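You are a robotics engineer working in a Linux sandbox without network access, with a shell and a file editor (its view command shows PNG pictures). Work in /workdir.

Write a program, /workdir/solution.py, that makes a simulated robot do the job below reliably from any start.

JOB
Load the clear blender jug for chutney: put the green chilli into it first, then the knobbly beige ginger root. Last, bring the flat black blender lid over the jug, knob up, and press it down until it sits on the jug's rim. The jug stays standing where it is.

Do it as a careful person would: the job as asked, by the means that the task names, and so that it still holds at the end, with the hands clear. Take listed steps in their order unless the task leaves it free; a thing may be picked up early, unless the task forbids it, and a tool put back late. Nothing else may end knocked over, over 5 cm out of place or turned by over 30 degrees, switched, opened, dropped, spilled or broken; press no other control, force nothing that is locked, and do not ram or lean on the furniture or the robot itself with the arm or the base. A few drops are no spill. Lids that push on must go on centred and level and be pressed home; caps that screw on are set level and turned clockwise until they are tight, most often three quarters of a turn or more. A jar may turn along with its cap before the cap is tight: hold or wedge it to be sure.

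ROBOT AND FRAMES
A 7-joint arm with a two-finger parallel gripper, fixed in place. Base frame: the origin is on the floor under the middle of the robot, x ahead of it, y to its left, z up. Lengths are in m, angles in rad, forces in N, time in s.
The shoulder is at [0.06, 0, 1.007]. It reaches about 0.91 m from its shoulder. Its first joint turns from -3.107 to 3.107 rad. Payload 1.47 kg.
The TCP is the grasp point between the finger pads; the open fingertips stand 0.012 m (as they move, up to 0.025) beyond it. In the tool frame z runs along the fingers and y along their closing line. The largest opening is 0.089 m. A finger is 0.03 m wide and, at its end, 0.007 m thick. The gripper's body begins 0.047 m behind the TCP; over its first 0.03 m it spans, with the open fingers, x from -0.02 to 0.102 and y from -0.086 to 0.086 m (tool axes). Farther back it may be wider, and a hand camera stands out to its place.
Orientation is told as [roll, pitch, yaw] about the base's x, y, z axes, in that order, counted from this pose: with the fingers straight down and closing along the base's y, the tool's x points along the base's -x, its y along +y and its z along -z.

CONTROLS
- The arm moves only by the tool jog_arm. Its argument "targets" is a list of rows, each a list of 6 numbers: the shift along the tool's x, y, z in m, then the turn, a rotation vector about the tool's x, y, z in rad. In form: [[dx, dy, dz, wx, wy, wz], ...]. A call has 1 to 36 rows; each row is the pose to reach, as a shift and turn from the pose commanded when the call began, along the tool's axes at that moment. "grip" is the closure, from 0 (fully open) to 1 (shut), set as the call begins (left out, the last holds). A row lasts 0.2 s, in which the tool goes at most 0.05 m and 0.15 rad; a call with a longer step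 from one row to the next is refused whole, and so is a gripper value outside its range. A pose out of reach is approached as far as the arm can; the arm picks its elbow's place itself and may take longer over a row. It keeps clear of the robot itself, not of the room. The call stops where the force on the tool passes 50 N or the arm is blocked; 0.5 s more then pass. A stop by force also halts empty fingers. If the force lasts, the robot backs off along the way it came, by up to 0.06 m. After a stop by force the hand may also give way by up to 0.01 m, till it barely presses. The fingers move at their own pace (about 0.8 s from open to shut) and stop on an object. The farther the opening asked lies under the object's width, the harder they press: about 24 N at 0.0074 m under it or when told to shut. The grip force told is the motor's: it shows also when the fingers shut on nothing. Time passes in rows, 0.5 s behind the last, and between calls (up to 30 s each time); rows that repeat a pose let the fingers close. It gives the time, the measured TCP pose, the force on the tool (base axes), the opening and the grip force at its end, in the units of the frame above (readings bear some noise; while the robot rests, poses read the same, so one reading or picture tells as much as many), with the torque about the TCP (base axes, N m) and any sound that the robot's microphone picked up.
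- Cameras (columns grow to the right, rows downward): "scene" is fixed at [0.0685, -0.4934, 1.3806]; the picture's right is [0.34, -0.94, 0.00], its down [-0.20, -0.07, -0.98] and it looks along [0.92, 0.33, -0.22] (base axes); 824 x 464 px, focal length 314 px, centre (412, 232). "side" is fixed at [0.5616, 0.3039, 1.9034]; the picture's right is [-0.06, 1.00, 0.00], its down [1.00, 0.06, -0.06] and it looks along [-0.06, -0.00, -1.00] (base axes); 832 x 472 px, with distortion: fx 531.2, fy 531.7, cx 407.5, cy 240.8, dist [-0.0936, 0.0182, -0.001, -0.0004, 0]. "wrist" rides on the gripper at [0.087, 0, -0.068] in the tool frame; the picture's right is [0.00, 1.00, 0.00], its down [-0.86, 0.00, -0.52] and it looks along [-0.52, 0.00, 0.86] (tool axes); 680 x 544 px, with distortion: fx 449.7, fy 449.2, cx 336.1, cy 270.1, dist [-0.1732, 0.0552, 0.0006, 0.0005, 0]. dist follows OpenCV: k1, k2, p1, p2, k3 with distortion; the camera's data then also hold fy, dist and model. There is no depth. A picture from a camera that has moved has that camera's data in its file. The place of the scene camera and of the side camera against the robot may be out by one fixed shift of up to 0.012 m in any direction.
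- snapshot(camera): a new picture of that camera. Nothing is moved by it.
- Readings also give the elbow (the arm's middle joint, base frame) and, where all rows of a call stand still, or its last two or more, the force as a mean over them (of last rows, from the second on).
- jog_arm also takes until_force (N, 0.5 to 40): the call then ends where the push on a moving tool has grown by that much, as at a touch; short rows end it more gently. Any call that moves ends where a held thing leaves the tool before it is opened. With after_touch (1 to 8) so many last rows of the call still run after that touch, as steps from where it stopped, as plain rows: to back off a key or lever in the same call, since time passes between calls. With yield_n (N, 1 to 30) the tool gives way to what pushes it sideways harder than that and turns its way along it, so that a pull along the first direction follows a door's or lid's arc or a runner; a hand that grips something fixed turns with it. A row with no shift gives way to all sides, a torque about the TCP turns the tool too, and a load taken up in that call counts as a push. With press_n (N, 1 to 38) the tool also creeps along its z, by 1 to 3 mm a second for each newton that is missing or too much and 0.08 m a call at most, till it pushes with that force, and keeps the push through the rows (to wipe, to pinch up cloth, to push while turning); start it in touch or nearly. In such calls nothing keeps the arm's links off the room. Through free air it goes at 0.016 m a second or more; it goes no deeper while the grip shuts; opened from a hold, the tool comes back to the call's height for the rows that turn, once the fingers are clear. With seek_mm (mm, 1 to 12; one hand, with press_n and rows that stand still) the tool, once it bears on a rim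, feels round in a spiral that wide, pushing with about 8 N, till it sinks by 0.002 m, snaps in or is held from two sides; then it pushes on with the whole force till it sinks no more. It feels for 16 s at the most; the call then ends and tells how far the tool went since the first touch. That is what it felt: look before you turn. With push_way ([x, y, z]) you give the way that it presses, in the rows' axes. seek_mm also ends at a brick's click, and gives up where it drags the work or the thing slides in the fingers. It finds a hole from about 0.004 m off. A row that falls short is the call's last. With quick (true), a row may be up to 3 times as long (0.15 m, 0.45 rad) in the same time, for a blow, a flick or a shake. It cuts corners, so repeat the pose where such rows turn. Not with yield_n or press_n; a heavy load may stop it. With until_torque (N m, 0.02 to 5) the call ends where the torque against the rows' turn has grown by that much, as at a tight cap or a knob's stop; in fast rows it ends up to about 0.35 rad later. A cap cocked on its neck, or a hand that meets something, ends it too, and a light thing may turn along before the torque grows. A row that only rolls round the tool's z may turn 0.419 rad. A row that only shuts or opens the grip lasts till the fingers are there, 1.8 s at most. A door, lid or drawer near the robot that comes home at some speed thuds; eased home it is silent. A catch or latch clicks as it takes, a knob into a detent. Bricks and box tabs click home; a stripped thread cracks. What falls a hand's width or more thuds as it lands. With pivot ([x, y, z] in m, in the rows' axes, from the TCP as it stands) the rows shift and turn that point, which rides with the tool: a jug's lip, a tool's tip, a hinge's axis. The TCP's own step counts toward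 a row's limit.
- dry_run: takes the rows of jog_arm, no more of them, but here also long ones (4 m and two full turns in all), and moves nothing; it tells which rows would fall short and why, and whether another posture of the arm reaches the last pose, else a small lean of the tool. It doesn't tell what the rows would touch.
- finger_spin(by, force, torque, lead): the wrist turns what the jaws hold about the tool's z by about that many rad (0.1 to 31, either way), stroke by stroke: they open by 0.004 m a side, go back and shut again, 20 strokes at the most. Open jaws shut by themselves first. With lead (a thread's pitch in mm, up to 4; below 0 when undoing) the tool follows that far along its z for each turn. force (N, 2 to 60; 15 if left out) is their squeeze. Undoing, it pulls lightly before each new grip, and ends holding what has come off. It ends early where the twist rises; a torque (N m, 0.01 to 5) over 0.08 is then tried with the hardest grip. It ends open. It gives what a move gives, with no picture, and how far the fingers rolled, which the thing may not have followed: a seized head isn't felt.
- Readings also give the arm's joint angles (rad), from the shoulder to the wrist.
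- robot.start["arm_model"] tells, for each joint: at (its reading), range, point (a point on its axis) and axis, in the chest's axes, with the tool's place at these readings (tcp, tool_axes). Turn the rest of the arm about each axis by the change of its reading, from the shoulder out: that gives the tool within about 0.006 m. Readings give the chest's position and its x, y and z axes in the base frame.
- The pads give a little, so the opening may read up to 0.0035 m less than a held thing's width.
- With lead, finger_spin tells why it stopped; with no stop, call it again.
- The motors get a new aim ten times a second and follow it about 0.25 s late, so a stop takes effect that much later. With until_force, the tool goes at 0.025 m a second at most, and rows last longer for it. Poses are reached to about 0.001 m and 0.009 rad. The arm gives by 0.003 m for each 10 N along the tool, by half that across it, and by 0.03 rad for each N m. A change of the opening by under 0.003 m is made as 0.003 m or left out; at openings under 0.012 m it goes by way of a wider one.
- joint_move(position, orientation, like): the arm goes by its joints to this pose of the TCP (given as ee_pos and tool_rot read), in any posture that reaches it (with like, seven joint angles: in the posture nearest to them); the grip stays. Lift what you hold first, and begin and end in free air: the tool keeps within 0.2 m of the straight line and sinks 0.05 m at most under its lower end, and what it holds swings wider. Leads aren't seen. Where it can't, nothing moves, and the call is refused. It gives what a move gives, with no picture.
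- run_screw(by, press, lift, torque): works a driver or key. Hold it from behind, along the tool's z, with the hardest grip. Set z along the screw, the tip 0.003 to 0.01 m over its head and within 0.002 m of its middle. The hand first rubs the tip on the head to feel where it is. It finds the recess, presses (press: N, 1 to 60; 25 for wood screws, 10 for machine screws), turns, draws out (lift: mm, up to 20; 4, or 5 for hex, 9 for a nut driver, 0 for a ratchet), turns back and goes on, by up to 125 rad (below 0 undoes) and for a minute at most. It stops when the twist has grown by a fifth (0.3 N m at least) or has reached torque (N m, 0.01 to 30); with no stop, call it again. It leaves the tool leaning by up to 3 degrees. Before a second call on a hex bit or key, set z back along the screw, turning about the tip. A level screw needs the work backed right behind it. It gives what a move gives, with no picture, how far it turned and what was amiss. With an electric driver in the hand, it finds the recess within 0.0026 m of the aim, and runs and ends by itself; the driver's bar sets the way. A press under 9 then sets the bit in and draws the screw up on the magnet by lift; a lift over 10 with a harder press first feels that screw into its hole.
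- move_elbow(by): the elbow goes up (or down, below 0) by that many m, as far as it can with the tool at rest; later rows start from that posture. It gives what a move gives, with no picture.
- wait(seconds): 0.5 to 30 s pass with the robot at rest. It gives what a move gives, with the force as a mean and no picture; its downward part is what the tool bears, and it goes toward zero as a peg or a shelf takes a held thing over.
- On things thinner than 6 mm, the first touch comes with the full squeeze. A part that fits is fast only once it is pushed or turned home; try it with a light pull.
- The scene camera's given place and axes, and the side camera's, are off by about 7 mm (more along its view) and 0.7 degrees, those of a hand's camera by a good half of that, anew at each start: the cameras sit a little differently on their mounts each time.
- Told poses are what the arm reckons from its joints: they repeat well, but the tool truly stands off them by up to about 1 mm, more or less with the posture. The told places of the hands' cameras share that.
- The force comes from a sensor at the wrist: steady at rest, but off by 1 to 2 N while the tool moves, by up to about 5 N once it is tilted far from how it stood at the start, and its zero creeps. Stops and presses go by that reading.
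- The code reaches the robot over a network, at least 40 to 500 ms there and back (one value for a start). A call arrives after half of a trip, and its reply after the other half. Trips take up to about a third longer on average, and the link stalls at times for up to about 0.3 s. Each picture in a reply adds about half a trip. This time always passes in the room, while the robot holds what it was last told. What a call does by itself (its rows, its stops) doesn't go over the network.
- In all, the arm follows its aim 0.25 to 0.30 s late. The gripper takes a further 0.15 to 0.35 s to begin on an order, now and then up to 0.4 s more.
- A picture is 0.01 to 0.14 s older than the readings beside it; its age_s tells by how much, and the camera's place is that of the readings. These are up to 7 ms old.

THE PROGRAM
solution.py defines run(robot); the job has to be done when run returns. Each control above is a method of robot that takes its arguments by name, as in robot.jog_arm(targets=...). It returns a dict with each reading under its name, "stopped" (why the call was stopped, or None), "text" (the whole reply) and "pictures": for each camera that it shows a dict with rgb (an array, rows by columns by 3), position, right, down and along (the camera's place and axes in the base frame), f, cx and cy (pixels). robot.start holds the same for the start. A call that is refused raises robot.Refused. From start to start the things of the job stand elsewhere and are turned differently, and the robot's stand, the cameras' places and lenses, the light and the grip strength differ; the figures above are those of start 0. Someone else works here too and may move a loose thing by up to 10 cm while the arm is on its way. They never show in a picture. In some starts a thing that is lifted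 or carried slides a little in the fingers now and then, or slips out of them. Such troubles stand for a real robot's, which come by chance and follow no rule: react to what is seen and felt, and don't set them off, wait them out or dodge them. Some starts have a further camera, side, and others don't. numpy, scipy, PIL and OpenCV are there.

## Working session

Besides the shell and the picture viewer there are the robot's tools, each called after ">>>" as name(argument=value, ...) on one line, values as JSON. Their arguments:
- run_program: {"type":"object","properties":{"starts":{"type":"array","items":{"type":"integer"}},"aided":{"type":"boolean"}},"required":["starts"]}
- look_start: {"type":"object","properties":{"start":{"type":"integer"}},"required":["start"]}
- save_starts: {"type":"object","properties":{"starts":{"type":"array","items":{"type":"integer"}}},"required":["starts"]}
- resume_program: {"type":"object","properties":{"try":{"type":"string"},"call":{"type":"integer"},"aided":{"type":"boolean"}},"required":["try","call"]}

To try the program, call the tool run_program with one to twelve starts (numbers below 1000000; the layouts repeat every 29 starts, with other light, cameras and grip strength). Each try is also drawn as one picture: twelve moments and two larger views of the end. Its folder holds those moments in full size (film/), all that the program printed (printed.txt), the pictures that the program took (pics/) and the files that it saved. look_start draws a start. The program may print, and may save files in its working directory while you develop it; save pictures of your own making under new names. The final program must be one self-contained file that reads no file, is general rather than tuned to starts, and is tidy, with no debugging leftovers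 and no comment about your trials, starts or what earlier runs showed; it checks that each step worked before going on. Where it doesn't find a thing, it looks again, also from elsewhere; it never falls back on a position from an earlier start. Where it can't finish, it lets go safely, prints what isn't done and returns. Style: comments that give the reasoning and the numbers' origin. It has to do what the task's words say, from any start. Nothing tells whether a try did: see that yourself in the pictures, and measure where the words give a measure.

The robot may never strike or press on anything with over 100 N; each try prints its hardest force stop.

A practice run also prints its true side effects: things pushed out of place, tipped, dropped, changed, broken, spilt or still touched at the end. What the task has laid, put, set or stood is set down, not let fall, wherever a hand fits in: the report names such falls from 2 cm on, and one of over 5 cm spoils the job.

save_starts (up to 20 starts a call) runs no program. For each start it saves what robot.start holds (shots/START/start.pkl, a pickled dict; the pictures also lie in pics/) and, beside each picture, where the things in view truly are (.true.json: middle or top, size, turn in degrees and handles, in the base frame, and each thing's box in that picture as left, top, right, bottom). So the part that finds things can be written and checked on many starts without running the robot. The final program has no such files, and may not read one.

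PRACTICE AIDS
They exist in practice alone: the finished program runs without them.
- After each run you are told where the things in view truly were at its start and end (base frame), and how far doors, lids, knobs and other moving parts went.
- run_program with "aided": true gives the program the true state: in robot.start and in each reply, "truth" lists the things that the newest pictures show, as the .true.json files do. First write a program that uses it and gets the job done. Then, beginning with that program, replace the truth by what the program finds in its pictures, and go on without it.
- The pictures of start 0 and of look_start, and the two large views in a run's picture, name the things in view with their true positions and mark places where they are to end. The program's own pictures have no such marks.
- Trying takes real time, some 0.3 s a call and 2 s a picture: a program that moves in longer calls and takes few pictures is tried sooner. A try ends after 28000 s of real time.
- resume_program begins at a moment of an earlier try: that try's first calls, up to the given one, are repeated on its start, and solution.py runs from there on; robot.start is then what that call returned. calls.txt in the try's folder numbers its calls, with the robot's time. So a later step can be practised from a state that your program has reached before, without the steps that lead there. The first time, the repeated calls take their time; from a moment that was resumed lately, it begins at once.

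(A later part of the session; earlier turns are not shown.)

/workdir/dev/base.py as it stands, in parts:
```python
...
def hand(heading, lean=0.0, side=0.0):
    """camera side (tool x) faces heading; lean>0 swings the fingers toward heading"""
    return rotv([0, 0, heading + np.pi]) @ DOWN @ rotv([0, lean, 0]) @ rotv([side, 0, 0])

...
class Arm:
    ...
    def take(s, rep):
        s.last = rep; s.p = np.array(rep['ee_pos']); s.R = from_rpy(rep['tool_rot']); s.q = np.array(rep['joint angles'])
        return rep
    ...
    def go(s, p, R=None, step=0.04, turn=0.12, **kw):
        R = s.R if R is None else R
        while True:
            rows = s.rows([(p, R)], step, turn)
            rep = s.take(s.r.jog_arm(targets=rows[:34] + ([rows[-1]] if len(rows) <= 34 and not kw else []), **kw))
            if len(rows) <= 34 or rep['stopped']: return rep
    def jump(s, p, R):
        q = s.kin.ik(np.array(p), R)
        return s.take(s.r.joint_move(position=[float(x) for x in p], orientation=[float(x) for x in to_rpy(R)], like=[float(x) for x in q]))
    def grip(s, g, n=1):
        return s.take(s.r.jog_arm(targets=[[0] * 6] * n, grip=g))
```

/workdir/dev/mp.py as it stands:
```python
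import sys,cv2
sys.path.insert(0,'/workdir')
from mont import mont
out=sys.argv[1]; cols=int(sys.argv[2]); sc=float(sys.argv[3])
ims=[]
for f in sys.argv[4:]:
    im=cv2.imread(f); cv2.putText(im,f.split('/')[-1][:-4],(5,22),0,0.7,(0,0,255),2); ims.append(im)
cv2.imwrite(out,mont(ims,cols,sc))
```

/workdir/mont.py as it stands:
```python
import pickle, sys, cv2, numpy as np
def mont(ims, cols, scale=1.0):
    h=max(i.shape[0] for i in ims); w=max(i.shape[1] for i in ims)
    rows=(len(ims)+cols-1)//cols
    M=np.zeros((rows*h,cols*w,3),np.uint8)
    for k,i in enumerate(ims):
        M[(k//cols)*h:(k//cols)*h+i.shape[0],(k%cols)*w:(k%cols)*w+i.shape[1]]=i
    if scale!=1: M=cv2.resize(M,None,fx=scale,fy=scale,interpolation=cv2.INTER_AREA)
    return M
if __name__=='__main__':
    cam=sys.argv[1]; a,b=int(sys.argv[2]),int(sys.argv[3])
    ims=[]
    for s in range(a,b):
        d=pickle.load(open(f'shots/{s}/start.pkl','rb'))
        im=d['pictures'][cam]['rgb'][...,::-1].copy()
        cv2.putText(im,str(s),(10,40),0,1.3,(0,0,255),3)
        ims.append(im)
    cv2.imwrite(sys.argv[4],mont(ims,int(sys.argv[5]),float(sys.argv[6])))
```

View /workdir/v/a.png

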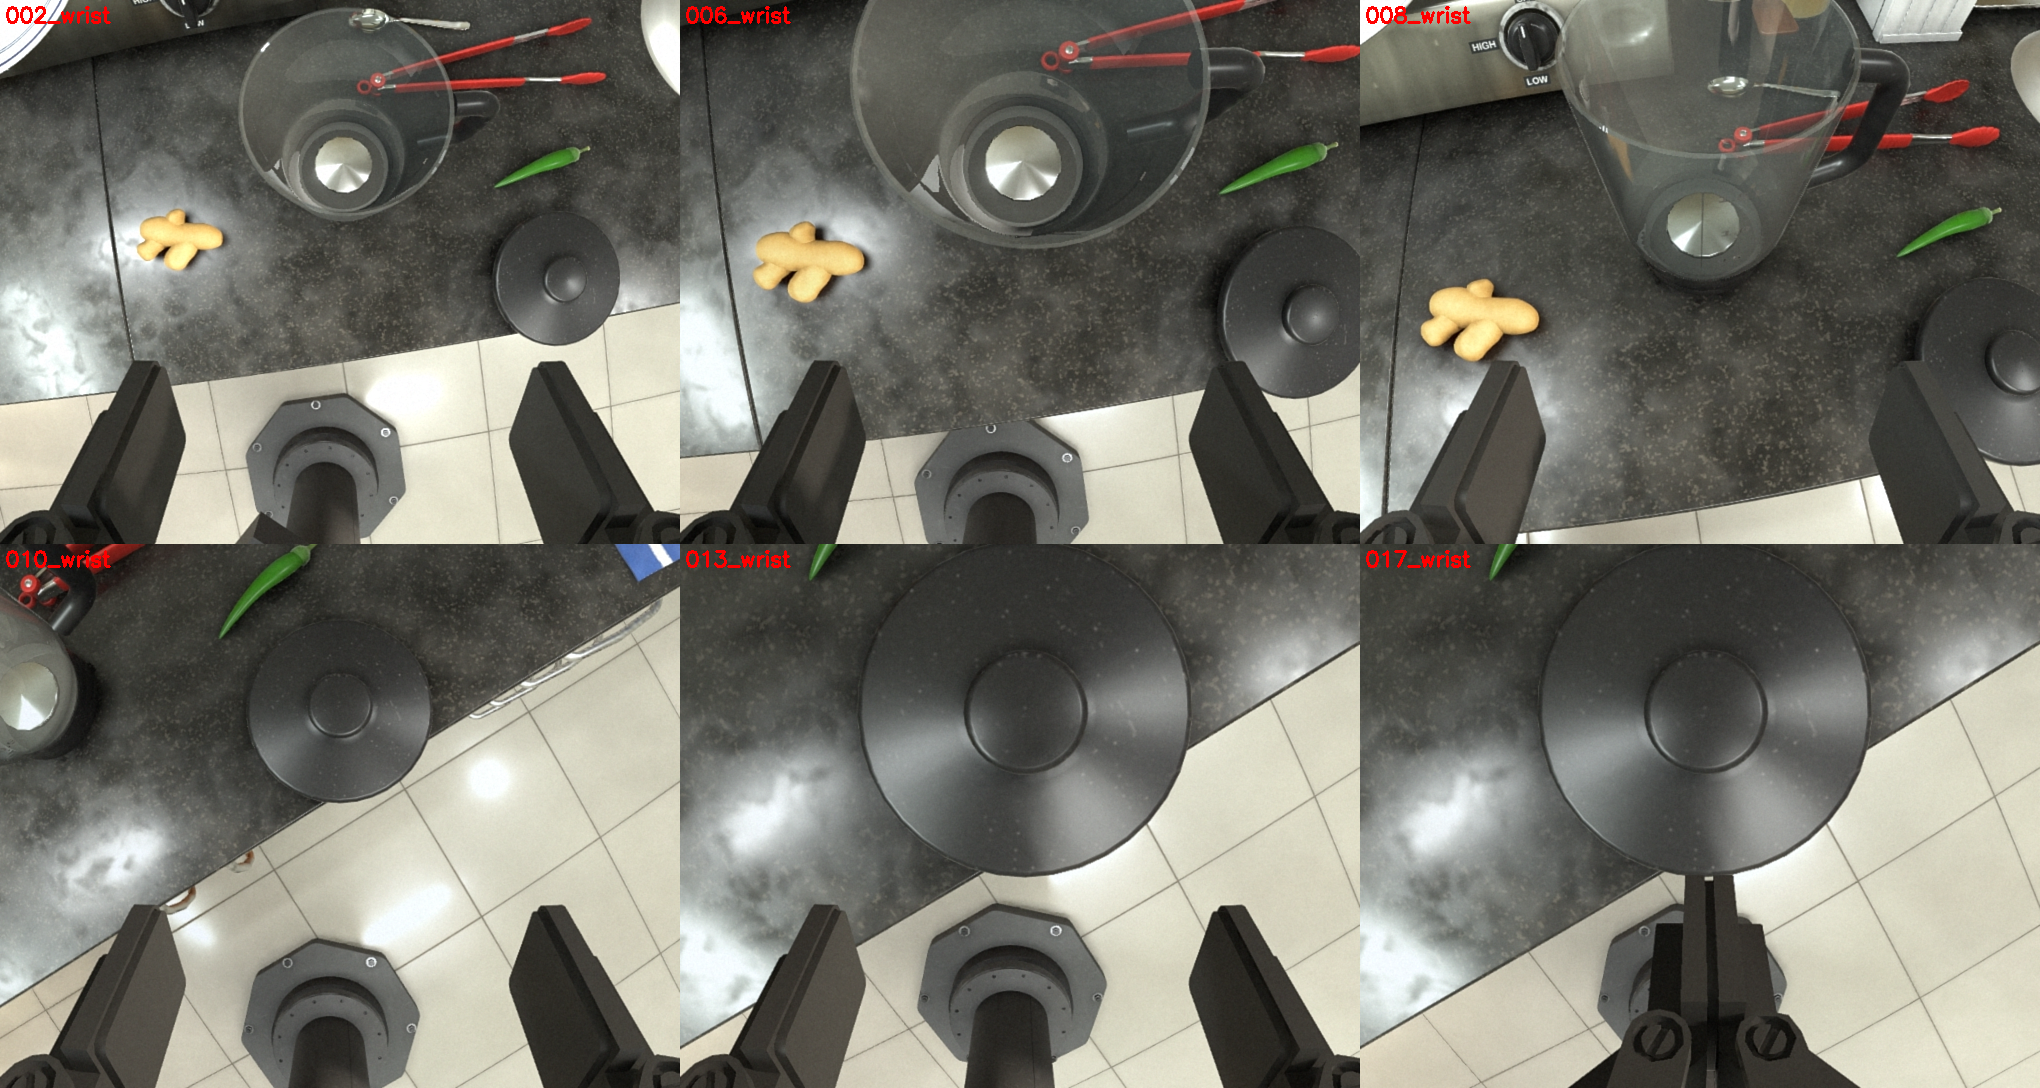

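```bash
cd /workdir; python3 - <<'E'
import cv2,numpy as np,pickle
from mont import mont
a=cv2.imread('runs/003_start0/pics/014_scene.png')[150:420,100:380]
b=pickle.load(open('shots/2/start.pkl','rb'))['pictures']['scene']['rgb'][60:230,0:180,::-1]
c=pickle.load(open('shots/2/start.pkl','rb'))['pictures']['scene']['rgb'][230:410,260:470,::-1]
d=cv2.imread('runs/003_start0/pics/015_side.png')[100:400,200:500]
ims=[cv2.resize(x,(700,int(700*x.shape[0]/x.shape[1])),interpolation=cv2.INTER_CUBIC) for x in (a,b,(255*(c/255.)**0.6).astype(np.uint8),d)]
cv2.imwrite('v/a.png',mont(ims,2))
E
```

```text
(no output)
```

View /workdir/v/a.png

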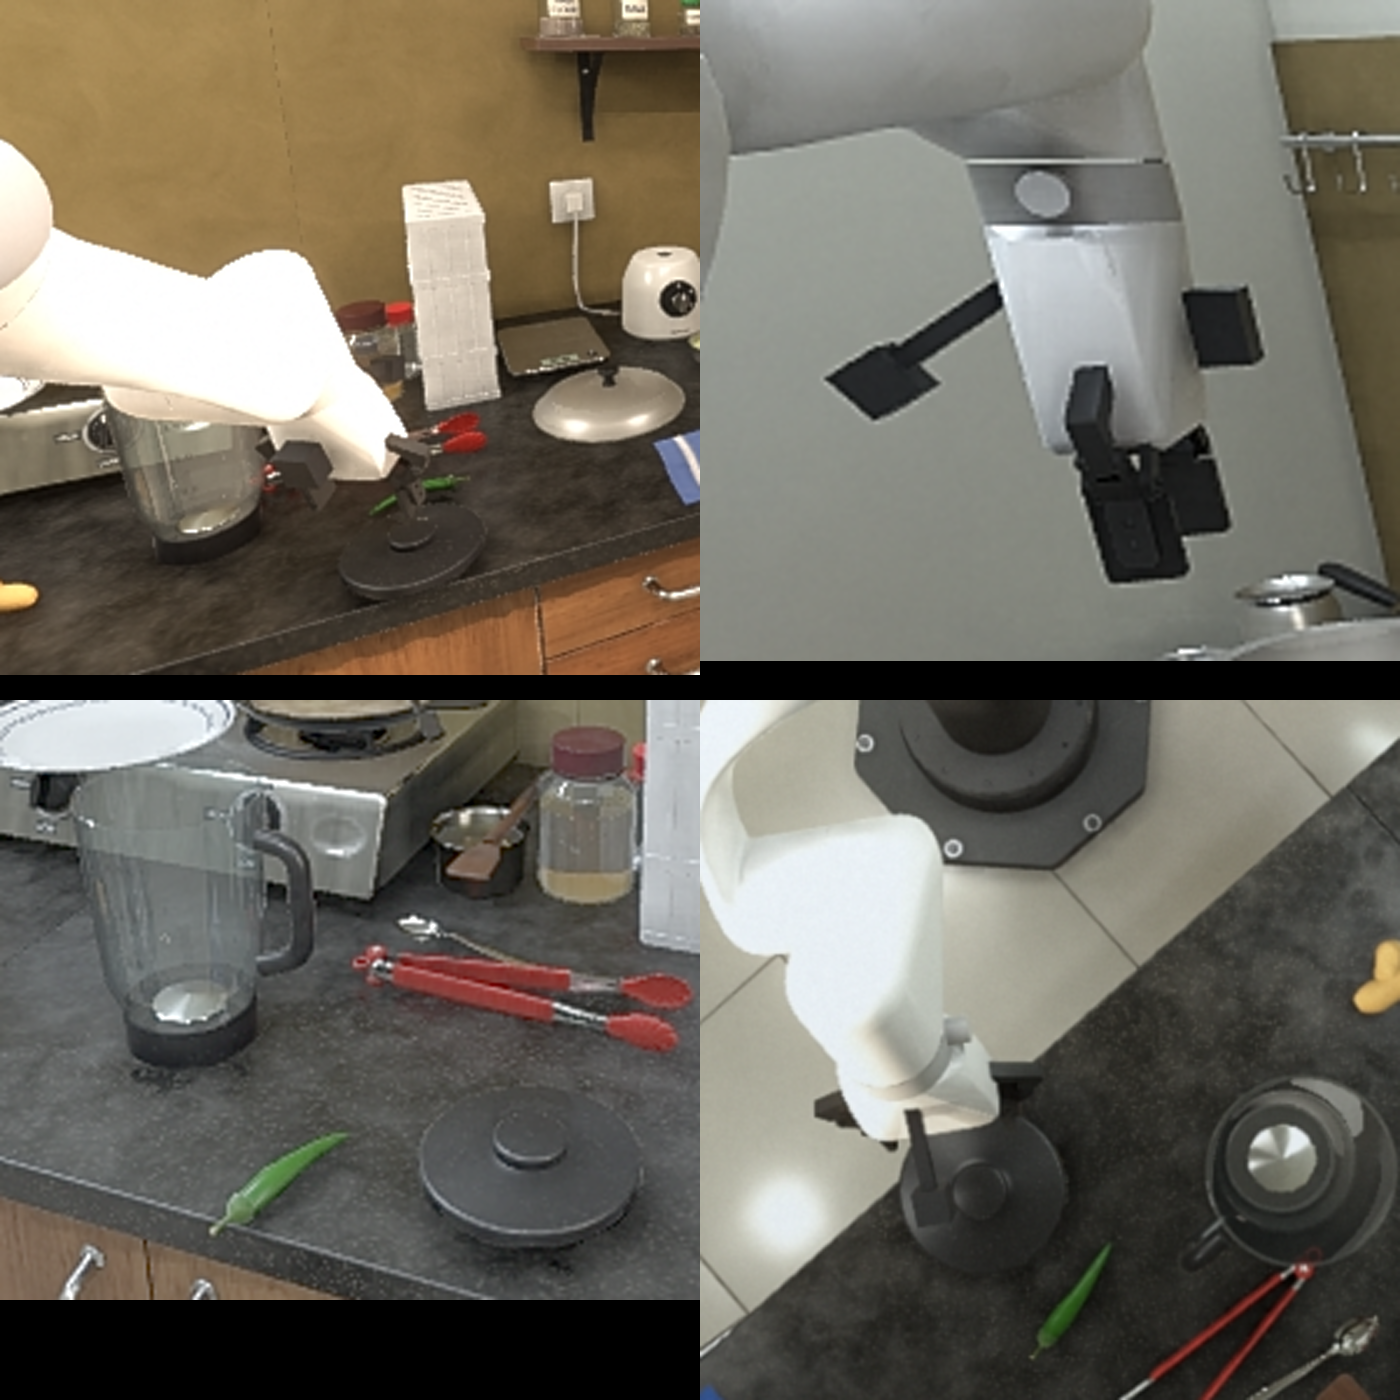

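```bash
cd /workdir; cat > dev/ex2.py <<'E'
def run(robot):
    a = Arm(robot)
    az = lambda p: np.arctan2(p[1], p[0] - 0.06)
    wrap = lambda x: (x + np.pi) % (2 * np.pi) - np.pi
    T = {}
    def upd(rep):
        for t in rep.get('truth', []): T[t['name']] = t
    def show(tag, rep):
        upd(rep)
        print(tag, {k: rep.get(k) for k in ('time', 'ee_pos', 'tool_rot', 'force', 'torque', 'finger_gap', 'grip_force', 'stopped')}, [l for l in rep['text'].split('\n') if l.split(':')[0] not in ('time', 'ee_pos', 'tool_rot', 'force', 'torque', 'finger_gap', 'grip_force', 'joint angles', 'elbow', 'chest position', 'chest axes', "joints allow a turn about the tool's z of")])
    def snap(c='wrist'):
        upd(robot.snapshot(camera=c))
    upd(robot.start)
    j = T['blender jug']; y = np.radians(j['yaw'])
    jug = np.array(j['centre'][:2]) - 0.027 * np.array([np.cos(y), np.sin(y)])
    a.jump([0.4, 0.25, 1.2], hand(0.6, 0.3))
    for name in ('chilli', 'ginger root'):
        t = T[name]; c = np.array(t['centre']); h = np.radians(t['yaw'])
        if abs(wrap(h - az(c))) > np.pi / 2: h += np.pi
        h = az(c) + wrap(h - az(c))
        u = np.array([np.cos(h), np.sin(h), 0])
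        R = hand(h, 0)
        g = c.copy(); g[2] = 0.8 + 0.028
        show('over', a.go([g[0], g[1], 1.1], R, grip=0.4 if name == 'chilli' else 0))
        show('down', a.go(g, R)); snap()
        show('grip', a.grip(1.0)); snap()
        show('up', a.go([g[0], g[1], 1.12], R))
        R2 = hand(az(jug), 0.7 if name == 'chilli' else 0.1)
        show('jug', a.go([*jug, 1.12], R2)); snap()
        show('jug', a.go([*jug, 1.02], R2)); snap(); snap('scene')
        show('open', a.grip(0.5 if name == 'chilli' else 0.1)); snap()
        show('up', a.go([*jug, 1.12], R2)); snap(); snap('scene')
        print(T[name])
    c = np.array(T['blender lid']['centre'])
    R = hand(az(c), 0.15)
    g = np.array([c[0], c[1], 0.8295]) - R[:, 2] * 0.0225
    show('over', a.go(g + [-0.04, 0, 0.2], R, grip=0.2))
    show('over', a.go(g + [0, 0, 0.03], R))
    show('down', a.go(g, R, until_force=4)); snap()
    show('grip', a.grip(1.0)); snap()
    dz = a.p[2] - 0.8
    off = a.R.T @ (np.array([c[0], c[1], 0.8]) - a.p)
    show('up', a.go(g + [-0.04, 0, 0.22], R)); snap(); snap('scene'); print(T['blender lid'])
    R = hand(az(jug), 0.15)
    p = np.array([*jug, 1.005]) - R @ off
    show('jug', a.go(p + [0, 0, 0.02], R)); snap(); snap('scene'); print(T['blender lid'], T['blender jug'])
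    show('touch', a.go(p + [0, 0, -0.03], R, step=0.004, until_force=4)); snap(); print(T['blender lid'], T['blender jug'])
    for f in (8, 15, 22, 30):
        show('press', a.take(robot.jog_arm(targets=[[0] * 6] * 10, press_n=f, push_way=[float(x) for x in a.R.T @ [0, 0, -1]]))); snap('side'); print(T['blender lid'])
    show('open', a.grip(0.2))
    show('up', a.go(a.p + [-0.03, -0.03, 0.08])); snap(); snap('scene')
    print(T)
E
cat dev/base.py dev/ex2.py > solution.py
```

```text
(no output)
```

>>> run_program(starts=[5], aided=true)

```text
start 5: the program ran to its end; ended at 72 s after 59 calls; force stops 0; side effects: none; picture: runs/004_start5/film.png
truly, at the start (base frame, m): chilli middle [0.409, 0.226, 0.81], turned -8.0 degrees; blender jug middle [0.403, 0.462, 0.903], turned 134.0 degrees; ginger root middle [0.271, 0.354, 0.814], turned -85.0 degrees; blender lid middle [0.648, 0.023, 0.819], turned 92.0 degrees
truly, at the end (base frame, m): blender jug middle [0.403, 0.462, 0.903], turned 134.0 degrees; ginger root middle [0.419, 0.438, 0.857], turned -146.0 degrees; blender lid middle [0.423, 0.444, 1.012], turned 141.0 degrees; right burner knob middle [0.539, 0.575, 0.881], turned to 0.0 degrees (shut 0.0, open 170.0); middle burner knob middle [0.375, 0.739, 0.881], turned to 0.0 degrees (shut 0.0, open 170.0); dinner plate middle [0.439, 0.762, 0.922], turned -45.0 degrees; oil spoon middle [0.682, 0.4, 0.807], turned 127.0 degrees; iron turner middle [0.719, 0.635, 0.968], turned -100.0 degrees; tongs middle [0.7, 0.311, 0.815], turned -42.0 degrees; iron dosa pan middle [0.678, 0.707, 0.954], turned -56.0 degrees; ragi dosa middle [0.677, 0.712, 0.946], its own corners [[0.59, 0.755, 0.946], [0.617, 0.636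, 0.946], [0.752, 0.653, 0.946], [0.743, 0.781, 0.946]], 100% lying open; wooden spatula middle [0.764, 0.49, 0.869], turned -133.0 degrees; low pan support middle [0.673, 0.711, 0.925], turned 0.0 degrees
truly, parts that move: right burner knob turns from 0 (shut) to 170 (open) degrees: 0 at the start, 0 to 0 on the way, 0 at the end; right pot cupboard door turns from 0 (shut) to 108 (open) degrees: 0 at the start, 0 to 0 on the way, 0 at the end; left pot cupboard door turns from 0 (shut) to 108 (open) degrees: 0 at the start, 0 to 0 on the way, 0 at the end; middle burner knob turns from 0 (shut) to 170 (open) degrees: 0 at the start, 0 to 0 on the way, 0 at the end; top right drawers drawer slides from 0 (shut) to 475 (open) mm: 0 at the start, 0 to 0 on the way, 0 at the end; second right drawers drawer slides from 0 (shut) to 475 (open) mm: 0 at the start, 0 to 0 on the way, 0 at the end
5], 'yaw': -133.0, 'tilt': 0, 'foot_top_z': [0.862, 0.876]}, 'dinner plate': {'name': 'dinner plate', 'centre': [0.439, 0.762, 0.922], 'size': [0.26, 0.26, 0.024], 'yaw': -45.0, 'tilt': 0, 'foot_top_z': [0.91, 0.934]}, 'middle burner knob': {'name': 'middle burner knob', 'centre': [0.375, 0.739, 0.881], 'handles': [[0.367, 0.731, 0.886]], 'moves': 'turns', 'axis': [-0.64, -0.64, 0.42], 'pivot': [0.383, 0.747, 0.876], 'now': 0.0, 'shut_open': [0.0, 170.0]}, 'iron turner': {'name': 'iron turner', 'centre': [0.719, 0.635, 0.968], 'size': [0.332, 0.074, 0.007], 'yaw': -100.0, 'tilt': 21, 'foot_top_z': [0.944, 0.992]}, 'iron dosa pan': {'name': 'iron dosa pan', 'centre': [0.678, 0.707, 0.954], 'size': [0.351, 0.251, 0.026], 'yaw': -56.0, 'tilt': 0, 'foot_top_z': [0.941, 0.967]}, 'ragi dosa': {'name': 'ragi dosa', 'centre': [0.677, 0.712, 0.946], 'corners': [[0.771, 0.733, 0.946], [0.664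, 0.813, 0.953], [0.582, 0.709, 0.946], [0.689, 0.615, 0.946]], 'top_z': 0.953, 'own_corners': [[0.59, 0.755, 0.946], [0.617, 0.636, 0.946], [0.752, 0.653, 0.946], [0.743, 0.781, 0.946]], 'lies_open': 1.0}, 'low pan support': {'name': 'low pan support', 'centre': [0.673, 0.711, 0.925], 'size': [0.205, 0.205, 0.031], 'yaw': 0.0, 'tilt': 0, 'foot_top_z': [0.91, 0.941]}, 'drip tray': {'name': 'drip tray', 'centre': [0.673, 0.711, 0.905], 'size': [0.179, 0.179, 0.014], 'yaw': -25.0, 'tilt': 0, 'foot_top_z': [0.898, 0.912]}, 'dish cloth': {'name': 'dish cloth', 'centre': [0.853, -0.141, 0.801], 'corners': [[0.854, -0.03, 0.801], [0.737, -0.137, 0.801], [0.846, -0.253, 0.801], [0.963, -0.146, 0.801]], 'top_z': 0.803, 'own_corners': [[0.737, -0.137, 0.801], [0.846, -0.253, 0.801], [0.963, -0.146, 0.801], [0.854, -0.03, 0.801]], 'lies_open': 1.0}, 'steel pan lid': {'name': 'steel pan lid', 'centre': [0.94, 0.092, 0.832], 'size': [0.232, 0.232, 0.064], 'yaw': -45.0, 'tilt': 0, 'foot_top_z': [0.8, 0.864]}, 'top right drawers drawer': {'name': 'top right drawers drawer', 'centre': [0.913, -0.007, 0.688], 'handles': [[0.735, -0.184, 0.701]], 'moves': 'slides', 'axis': [-0.71, -0.71, 0.0], 'now': 0.0, 'shut_open': [0.0, 0.475]}, 'second right drawers drawer': {'name': 'second right drawers drawer', 'centre': [0.913, -0.007, 0.566], 'handles': [[0.735, -0.184, 0.579]], 'moves': 'slides', 'axis': [-0.71, -0.71, 0.0], 'now': 0.0, 'shut_open': [0.0, 0.475]}, 'lid': {'name': 'lid', 'centre': [0.838, 0.466, 0.94], 'size': [0.07, 0.07, 0.025], 'yaw': -27.0, 'tilt': 0, 'foot_top_z': [0.927, 0.952]}}
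```

```bash
cd /workdir; head -n -1 runs/004_start5/printed.txt | sed "s/'//g" | cut -c1-330
```

```text
over {time: 5.6, ee_pos: [0.4087, 0.2261, 1.1004], tool_rot: [-0.002, -0.009, 2.997], force: [0.0, 0.0, 0.3], torque: [-0.01, -0.01, 0.0], finger_gap: 0.0528, grip_force: 0.1, stopped: None} []
down {time: 7.8, ee_pos: [0.4099, 0.2256, 0.827], tool_rot: [0.0, 0.003, 3.007], force: [0.2, 0.1, -0.1], torque: [-0.01, 0.03, 0.01], finger_gap: 0.0528, grip_force: 0.1, stopped: None} []
grip {time: 9.7, ee_pos: [0.4099, 0.2256, 0.8273], tool_rot: [-0.002, 0.003, 3.007], force: [0.3, -0.2, 0.1], torque: [0.03, 0.05, 0.01], finger_gap: 0.0136, grip_force: 28.2, stopped: None} [mean force: [0.18, -0.08, 0.1]]
up {time: 12.3, ee_pos: [0.4083, 0.2268, 1.1194], tool_rot: [0.003, 0.005, 2.998], force: [-0.2, -0.1, 0.1], torque: [0.02, -0.03, 0.01], finger_gap: 0.0136, grip_force: 28.5, stopped: None} []
jug {time: 15.4, ee_pos: [0.4212, 0.4431, 1.1206], tool_rot: [-0.003, 0.702, -2.257], force: [-0.1, -1.1, 0.3], torque: [0.07, 0.05, 0.1], finger_gap: 0.0136, grip_force: 27.7, stopped: None} []
jug {time: 17.0, ee_pos: [0.4216, 0.4419, 1.0197], tool_rot: [-0.003, 0.7, -2.257], force: [-0.1, -1.0, 0.6], torque: [0.03, 0.06, 0.1], finger_gap: 0.0136, grip_force: 28.1, stopped: None} []
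open {time: 18.9, ee_pos: [0.4216, 0.4421, 1.0202], tool_rot: [-0.003, 0.7, -2.257], force: [-0.1, -0.9, 0.5], torque: [0.02, 0.05, 0.1], finger_gap: 0.044, grip_force: 0.1, stopped: None} [mean force: [-0.05, -1.06, 0.56], heard: thud]
up {time: 20.6, ee_pos: [0.4221, 0.4429, 1.1205], tool_rot: [-0.002, 0.698, -2.255], force: [0.3, -1.0, 0.2], torque: [0.06, 0.07, 0.11], finger_gap: 0.044, grip_force: 0.1, stopped: None} []
{name: chilli, centre: [0.438, 0.461, 0.856], size: [0.123, 0.018, 0.02], yaw: 110.0, tilt: 137, foot_top_z: [0.808, 0.904]}
over {time: 23.4, ee_pos: [0.2714, 0.354, 1.0997], tool_rot: [0.002, -0.002, -1.483], force: [0.1, 0.1, 0.0], torque: [-0.02, 0.0, 0.01], finger_gap: 0.0888, grip_force: 0.1, stopped: None} []
down {time: 25.7, ee_pos: [0.2701, 0.3541, 0.8274], tool_rot: [-0.002, -0.004, -1.485], force: [-0.1, 0.0, 0.4], torque: [0.01, -0.02, 0.0], finger_gap: 0.0888, grip_force: 0.0, stopped: None} []
grip {time: 27.8, ee_pos: [0.2698, 0.3542, 0.8274], tool_rot: [0.0, -0.004, -1.485], force: [0.0, -0.2, 0.4], torque: [0.04, -0.03, 0.0], finger_gap: 0.066, grip_force: 27.6, stopped: None} [mean force: [-0.04, -0.2, 0.54]]
up {time: 30.5, ee_pos: [0.2716, 0.353, 1.1199], tool_rot: [0.0, -0.004, -1.485], force: [0.1, 0.1, -0.6], torque: [-0.01, 0.01, 0.01], finger_gap: 0.066, grip_force: 27.6, stopped: None} []
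jug {time: 32.7, ee_pos: [0.4222, 0.4425, 1.1207], tool_rot: [-0.007, 0.103, -2.257], force: [0.0, -0.3, -0.8], torque: [0.04, -0.01, 0.01], finger_gap: 0.066, grip_force: 27.8, stopped: None} []
jug {time: 34.5, ee_pos: [0.4218, 0.4427, 1.02], tool_rot: [0.0, 0.105, -2.255], force: [0.1, -0.2, -0.9], torque: [0.02, 0.01, 0.01], finger_gap: 0.066, grip_force: 28.1, stopped: None} []
open {time: 36.2, ee_pos: [0.422, 0.4426, 1.0205], tool_rot: [0.0, 0.105, -2.255], force: [0.1, -0.2, 0.1], torque: [0.02, 0.03, 0.01], finger_gap: 0.0796, grip_force: 0.0, stopped: None} [mean force: [0.07, -0.09, -0.19]]
up {time: 37.9, ee_pos: [0.421, 0.4434, 1.1205], tool_rot: [0.002, 0.098, -2.255], force: [-0.1, -0.3, 0.3], torque: [0.02, -0.01, 0.01], finger_gap: 0.0796, grip_force: 0.0, stopped: None} []
{name: ginger root, centre: [0.418, 0.438, 0.857], size: [0.093, 0.066, 0.028], yaw: -145.0, tilt: 40, foot_top_z: [0.813, 0.901]}
over {time: 41.3, ee_pos: [0.6046, 0.0224, 1.0516], tool_rot: [-0.002, 0.147, -3.103], force: [0.2, -0.2, 0.0], torque: [0.02, 0.02, 0.02], finger_gap: 0.0708, grip_force: 0.1, stopped: None} []
over {time: 43.2, ee_pos: [0.6451, 0.0226, 0.8812], tool_rot: [0.002, 0.147, -3.103], force: [0.3, -0.3, 0.1], torque: [0.05, 0.05, 0.02], finger_gap: 0.0708, grip_force: 0.1, stopped: None} []
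down {time: 45.0, ee_pos: [0.6448, 0.0227, 0.8525], tool_rot: [-0.002, 0.159, -3.103], force: [0.1, -0.4, 0.3], torque: [0.04, 0.01, 0.02], finger_gap: 0.0708, grip_force: 0.1, stopped: None} []
grip {time: 47.2, ee_pos: [0.6447, 0.0228, 0.8521], tool_rot: [0.0, 0.159, -3.103], force: [0.0, -0.3, 0.4], torque: [0.03, 0.0, 0.01], finger_gap: 0.052, grip_force: 28.1, stopped: None} [mean force: [-0.03, -0.34, 0.35]]
up {time: 49.4, ee_pos: [0.6054, 0.0232, 1.0716], tool_rot: [0.001, 0.145, -3.103], force: [-0.2, -0.3, -0.9], torque: [0.04, -0.03, 0.02], finger_gap: 0.052, grip_force: 27.8, stopped: None} []
{name: blender lid, centre: [0.608, 0.023, 1.039], size: [0.148, 0.144, 0.039], yaw: 92.0, tilt: 1, foot_top_z: [1.018, 1.06], handles: [[0.608, 0.023, 1.053]]}
jug {time: 53.1, ee_pos: [0.4194, 0.4402, 1.0768], tool_rot: [0.002, 0.15, -2.252], force: [-0.3, -0.1, -0.9], torque: [0.0, -0.05, 0.01], finger_gap: 0.052, grip_force: 27.5, stopped: None} []
{name: blender lid, centre: [0.421, 0.442, 1.044], size: [0.148, 0.144, 0.039], yaw: 141.0, tilt: 0, foot_top_z: [1.024, 1.065], handles: [[0.421, 0.442, 1.058]]} {name: blender jug, centre: [0.403, 0.462, 0.903], size: [0.19, 0.136, 0.205], yaw: 134.0, tilt: 0, foot_top_z: [0.8, 1.005], handles: [[0.345, 0.521, 0.927]]}
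touch {time: 56.3, ee_pos: [0.4201, 0.4403, 1.0448], tool_rot: [0.0, 0.155, -2.253], force: [0.1, -0.4, -0.1], torque: [0.08, -0.04, 0.0], finger_gap: 0.052, grip_force: 28.0, stopped: "stopped in row 11: the force on the tool changed by as much as was asked; the commanded pose now lies on the rows line, as far along as the tool
{name: blender lid, centre: [0.422, 0.443, 1.012], size: [0.148, 0.144, 0.039], yaw: 141.0, tilt: 0, foot_top_z: [0.993, 1.032], handles: [[0.422, 0.443, 1.026]]} {name: blender jug, centre: [0.403, 0.462, 0.903], size: [0.19, 0.136, 0.205], yaw: 134.0, tilt: 0, foot_top_z: [0.8, 1.005], handles: [[0.345, 0.521, 0.927]]}
press {time: 59.2, ee_pos: [0.4202, 0.4407, 1.0447], tool_rot: [0.0, 0.161, -2.252], force: [0.0, -0.4, 7.1], torque: [-0.03, 0.06, 0.0], finger_gap: 0.052, grip_force: 28.1, stopped: None} [mean force: [-0.85, -1.43, 6.31]]
{name: blender lid, centre: [0.422, 0.443, 1.012], size: [0.148, 0.144, 0.039], yaw: 141.0, tilt: 0, foot_top_z: [0.993, 1.032], handles: [[0.422, 0.443, 1.026]]}
press {time: 62.0, ee_pos: [0.4202, 0.4406, 1.0446], tool_rot: [0.0, 0.168, -2.251], force: [-1.3, -2.1, 13.2], torque: [0.03, 0.01, 0.01], finger_gap: 0.052, grip_force: 28.1, stopped: None} [mean force: [-1.31, -2.06, 13.02]]
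{name: blender lid, centre: [0.422, 0.443, 1.012], size: [0.148, 0.144, 0.039], yaw: 141.0, tilt: 0, foot_top_z: [0.993, 1.032], handles: [[0.422, 0.443, 1.026]]}
press {time: 64.9, ee_pos: [0.4203, 0.4407, 1.0446], tool_rot: [0.002, 0.175, -2.252], force: [-3.2, -4.6, 21.2], torque: [-0.02, 0.07, 0.03], finger_gap: 0.052, grip_force: 28.0, stopped: None} [mean force: [-2.91, -4.22, 20.17]]
{name: blender lid, centre: [0.422, 0.443, 1.012], size: [0.148, 0.144, 0.039], yaw: 141.0, tilt: 0, foot_top_z: [0.993, 1.032], handles: [[0.422, 0.443, 1.026]]}
press {time: 67.8, ee_pos: [0.4206, 0.4413, 1.0424], tool_rot: [0.0, 0.18, -2.26], force: [-4.3, -5.5, 28.8], torque: [-0.08, -0.01, 0.02], finger_gap: 0.052, grip_force: 27.4, stopped: None} [mean force: [-4.09, -5.39, 27.29]]
{name: blender lid, centre: [0.423, 0.443, 1.012], size: [0.148, 0.144, 0.039], yaw: 141.0, tilt: 0, foot_top_z: [0.993, 1.032], handles: [[0.423, 0.444, 1.026]]}
open {time: 70.0, ee_pos: [0.4208, 0.442, 1.0425], tool_rot: [0.0, 0.178, -2.258], force: [0.0, 0.2, 0.0], torque: [-0.04, 0.01, 0.01], finger_gap: 0.0708, grip_force: 0.0, stopped: None} [mean force: [-0.12, -0.07, 0.03]]
up {time: 71.4, ee_pos: [0.3908, 0.4114, 1.0981], tool_rot: [0.003, 0.154, -2.258], force: [-0.3, -0.7, 0.2], torque: [0.08, -0.04, 0.02], finger_gap: 0.0708, grip_force: 0.1, stopped: None} []
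```

View /workdir/runs/004_start5/film.png

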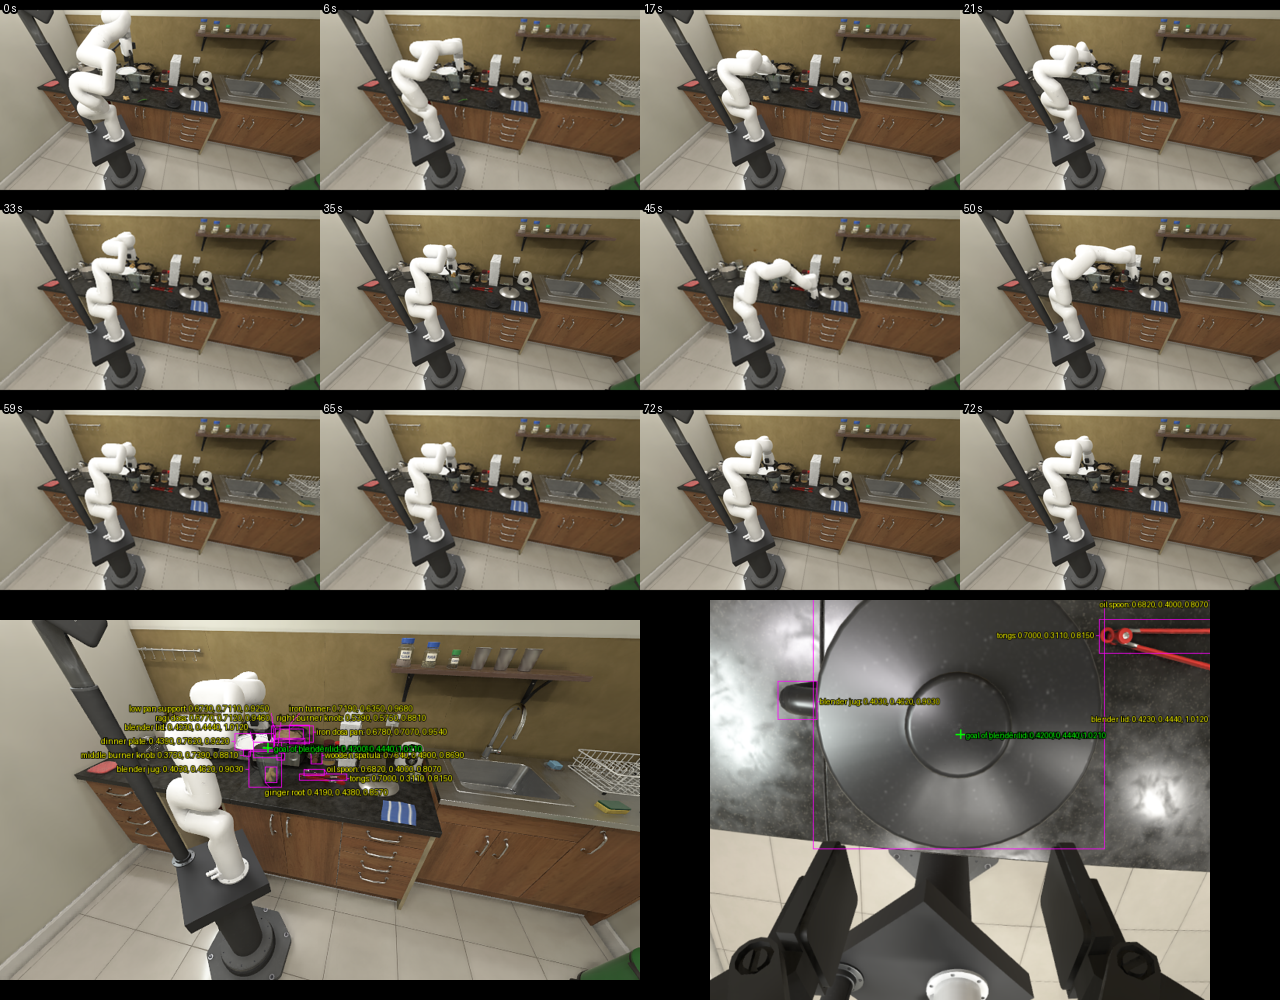

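```bash
cd /workdir; ls runs/004_start5/pics/*wrist.png | wc -l; python3 dev/mp.py v/a.png 5 0.6 $(ls runs/004_start5/pics/*wrist.png | tail -n +2); grep -n "" runs/004_start5/calls.txt | sed -n 36,50p
```

```text
19
36:36 45.0 s jog_arm
37:37 45.1 s snapshot
38:38 47.2 s jog_arm
39:39 47.3 s snapshot
40:40 49.4 s jog_arm
41:41 49.5 s snapshot
42:42 49.8 s snapshot
43:43 53.1 s jog_arm
44:44 53.2 s snapshot
45:45 53.4 s snapshot
46:46 56.3 s jog_arm
47:47 56.5 s snapshot
48:48 59.2 s jog_arm
49:49 59.3 s snapshot
50:50 62.0 s jog_arm
```

View /workdir/v/a.png

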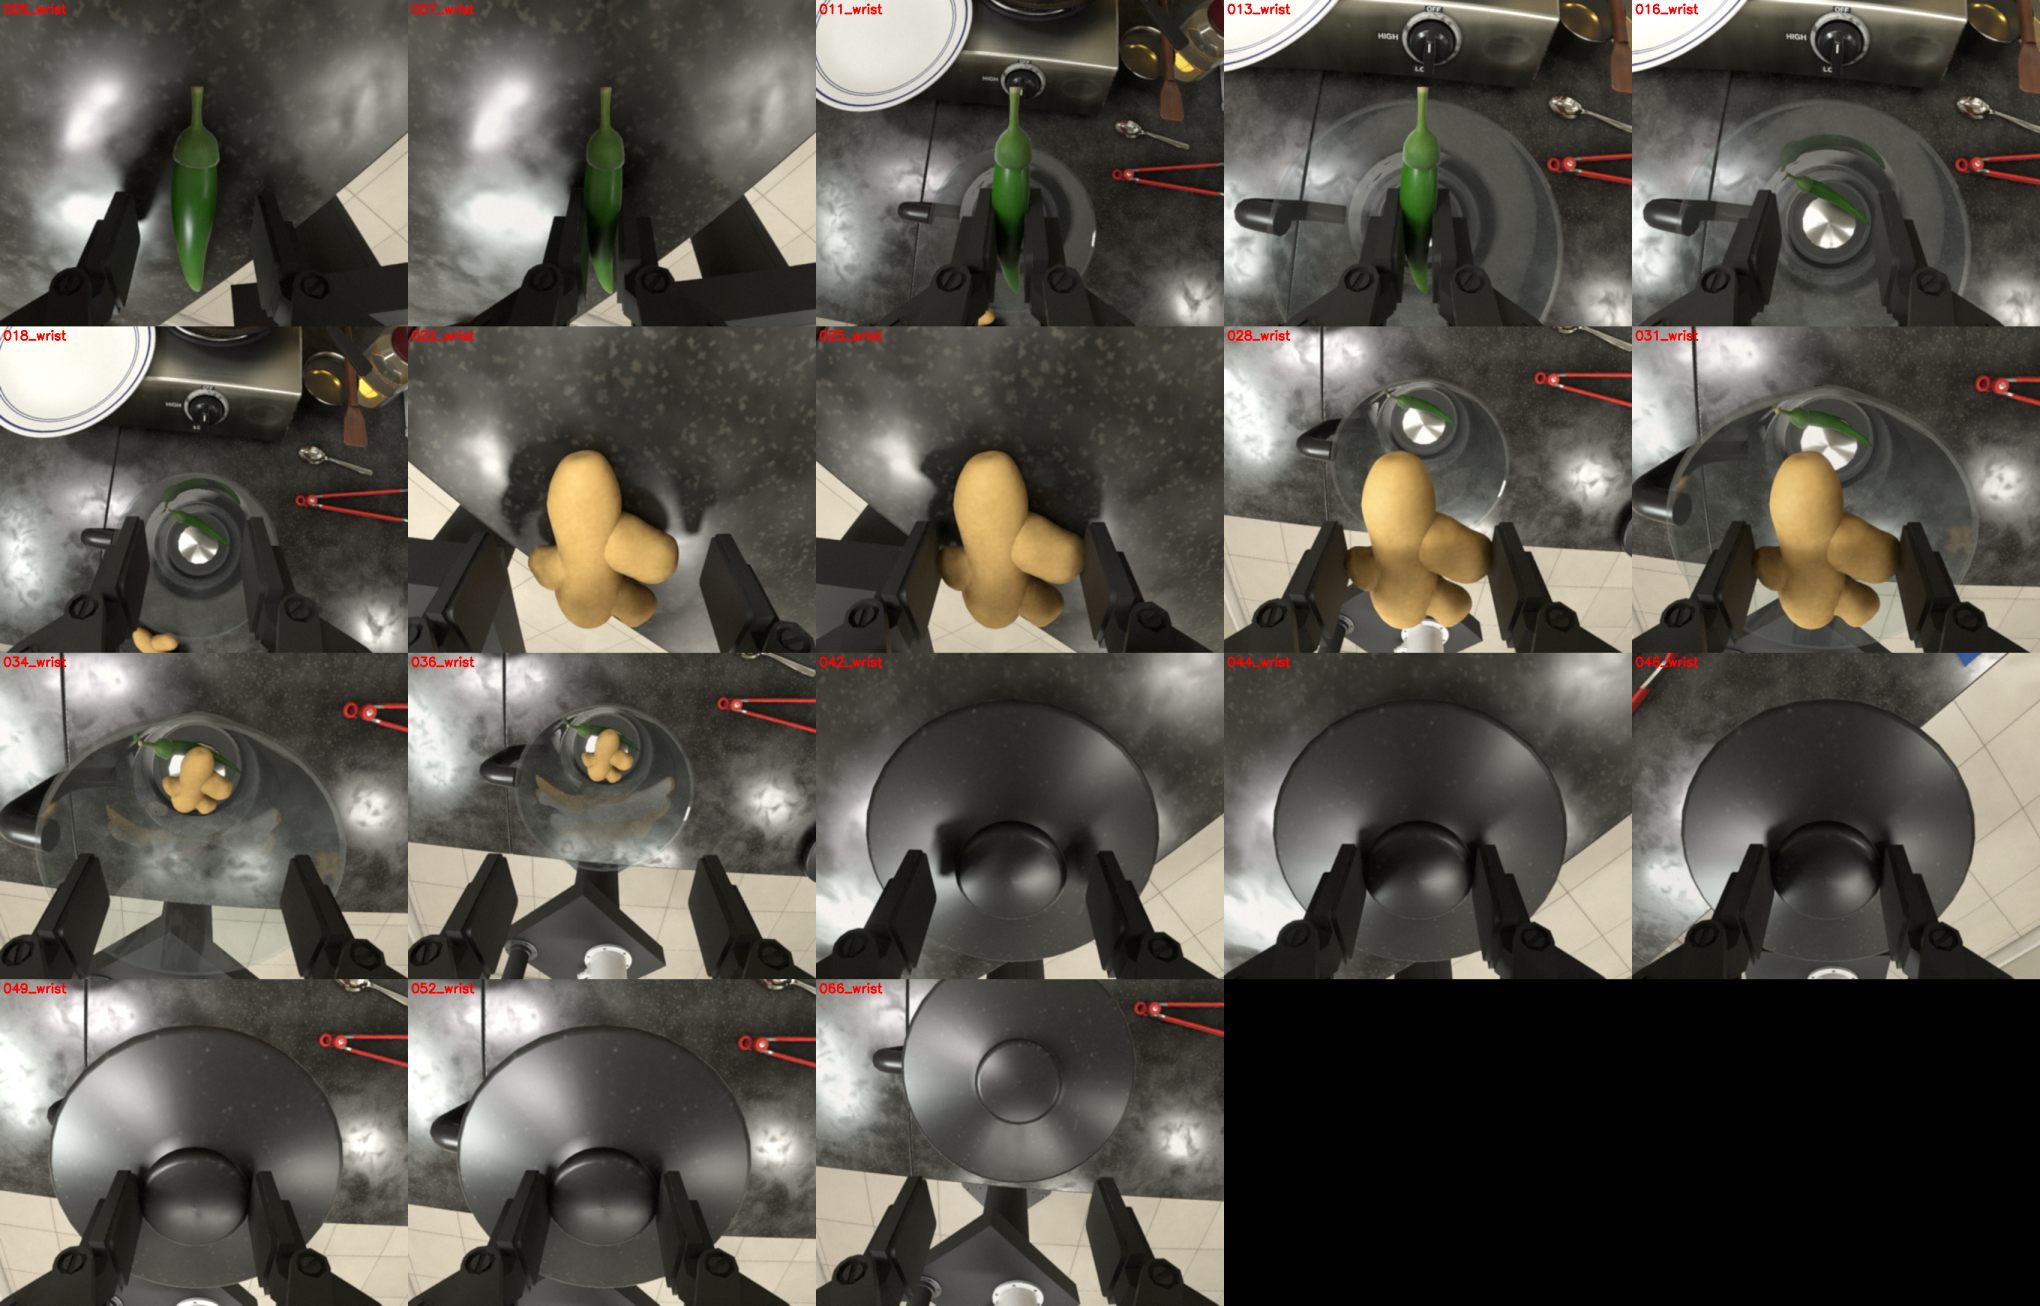

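```bash
cd /workdir; cat > dev/ex3.py <<'E'
def run(robot):
    a = Arm(robot)
    def tr(rep):
        return [(t['name'], t['centre'], t.get('tilt')) for t in rep.get('truth', []) if t['name'] in ('blender lid', 'blender jug')]
    p0 = a.p.copy() + [-0.001, 0.002, 0]; R = a.R.copy()
    for d in ([0, 0], [0.003, 0], [0.005, 0], [0.007, 0], [0.01, 0], [-0.003, 0], [-0.005, 0], [-0.007, 0], [0, 0.003], [0, 0.005], [0, 0.007], [0, -0.003], [0, -0.005], [0, -0.007], [0, 0]):
        p = p0 + [*d, -0.014]
        a.go(p, R); a.go(p, R)
        rep = a.go(p - [0, 0, 0.025], R, step=0.003, until_force=3)
        r2 = robot.snapshot(camera='wrist')
        print(d, np.round(a.p - p0, 4), rep['force'], rep['torque'], tr(r2))
        a.go(np.r_[a.p[:2], p[2]], R)
E
cat dev/base.py dev/ex3.py > solution.py
```

```text
(no output)
```

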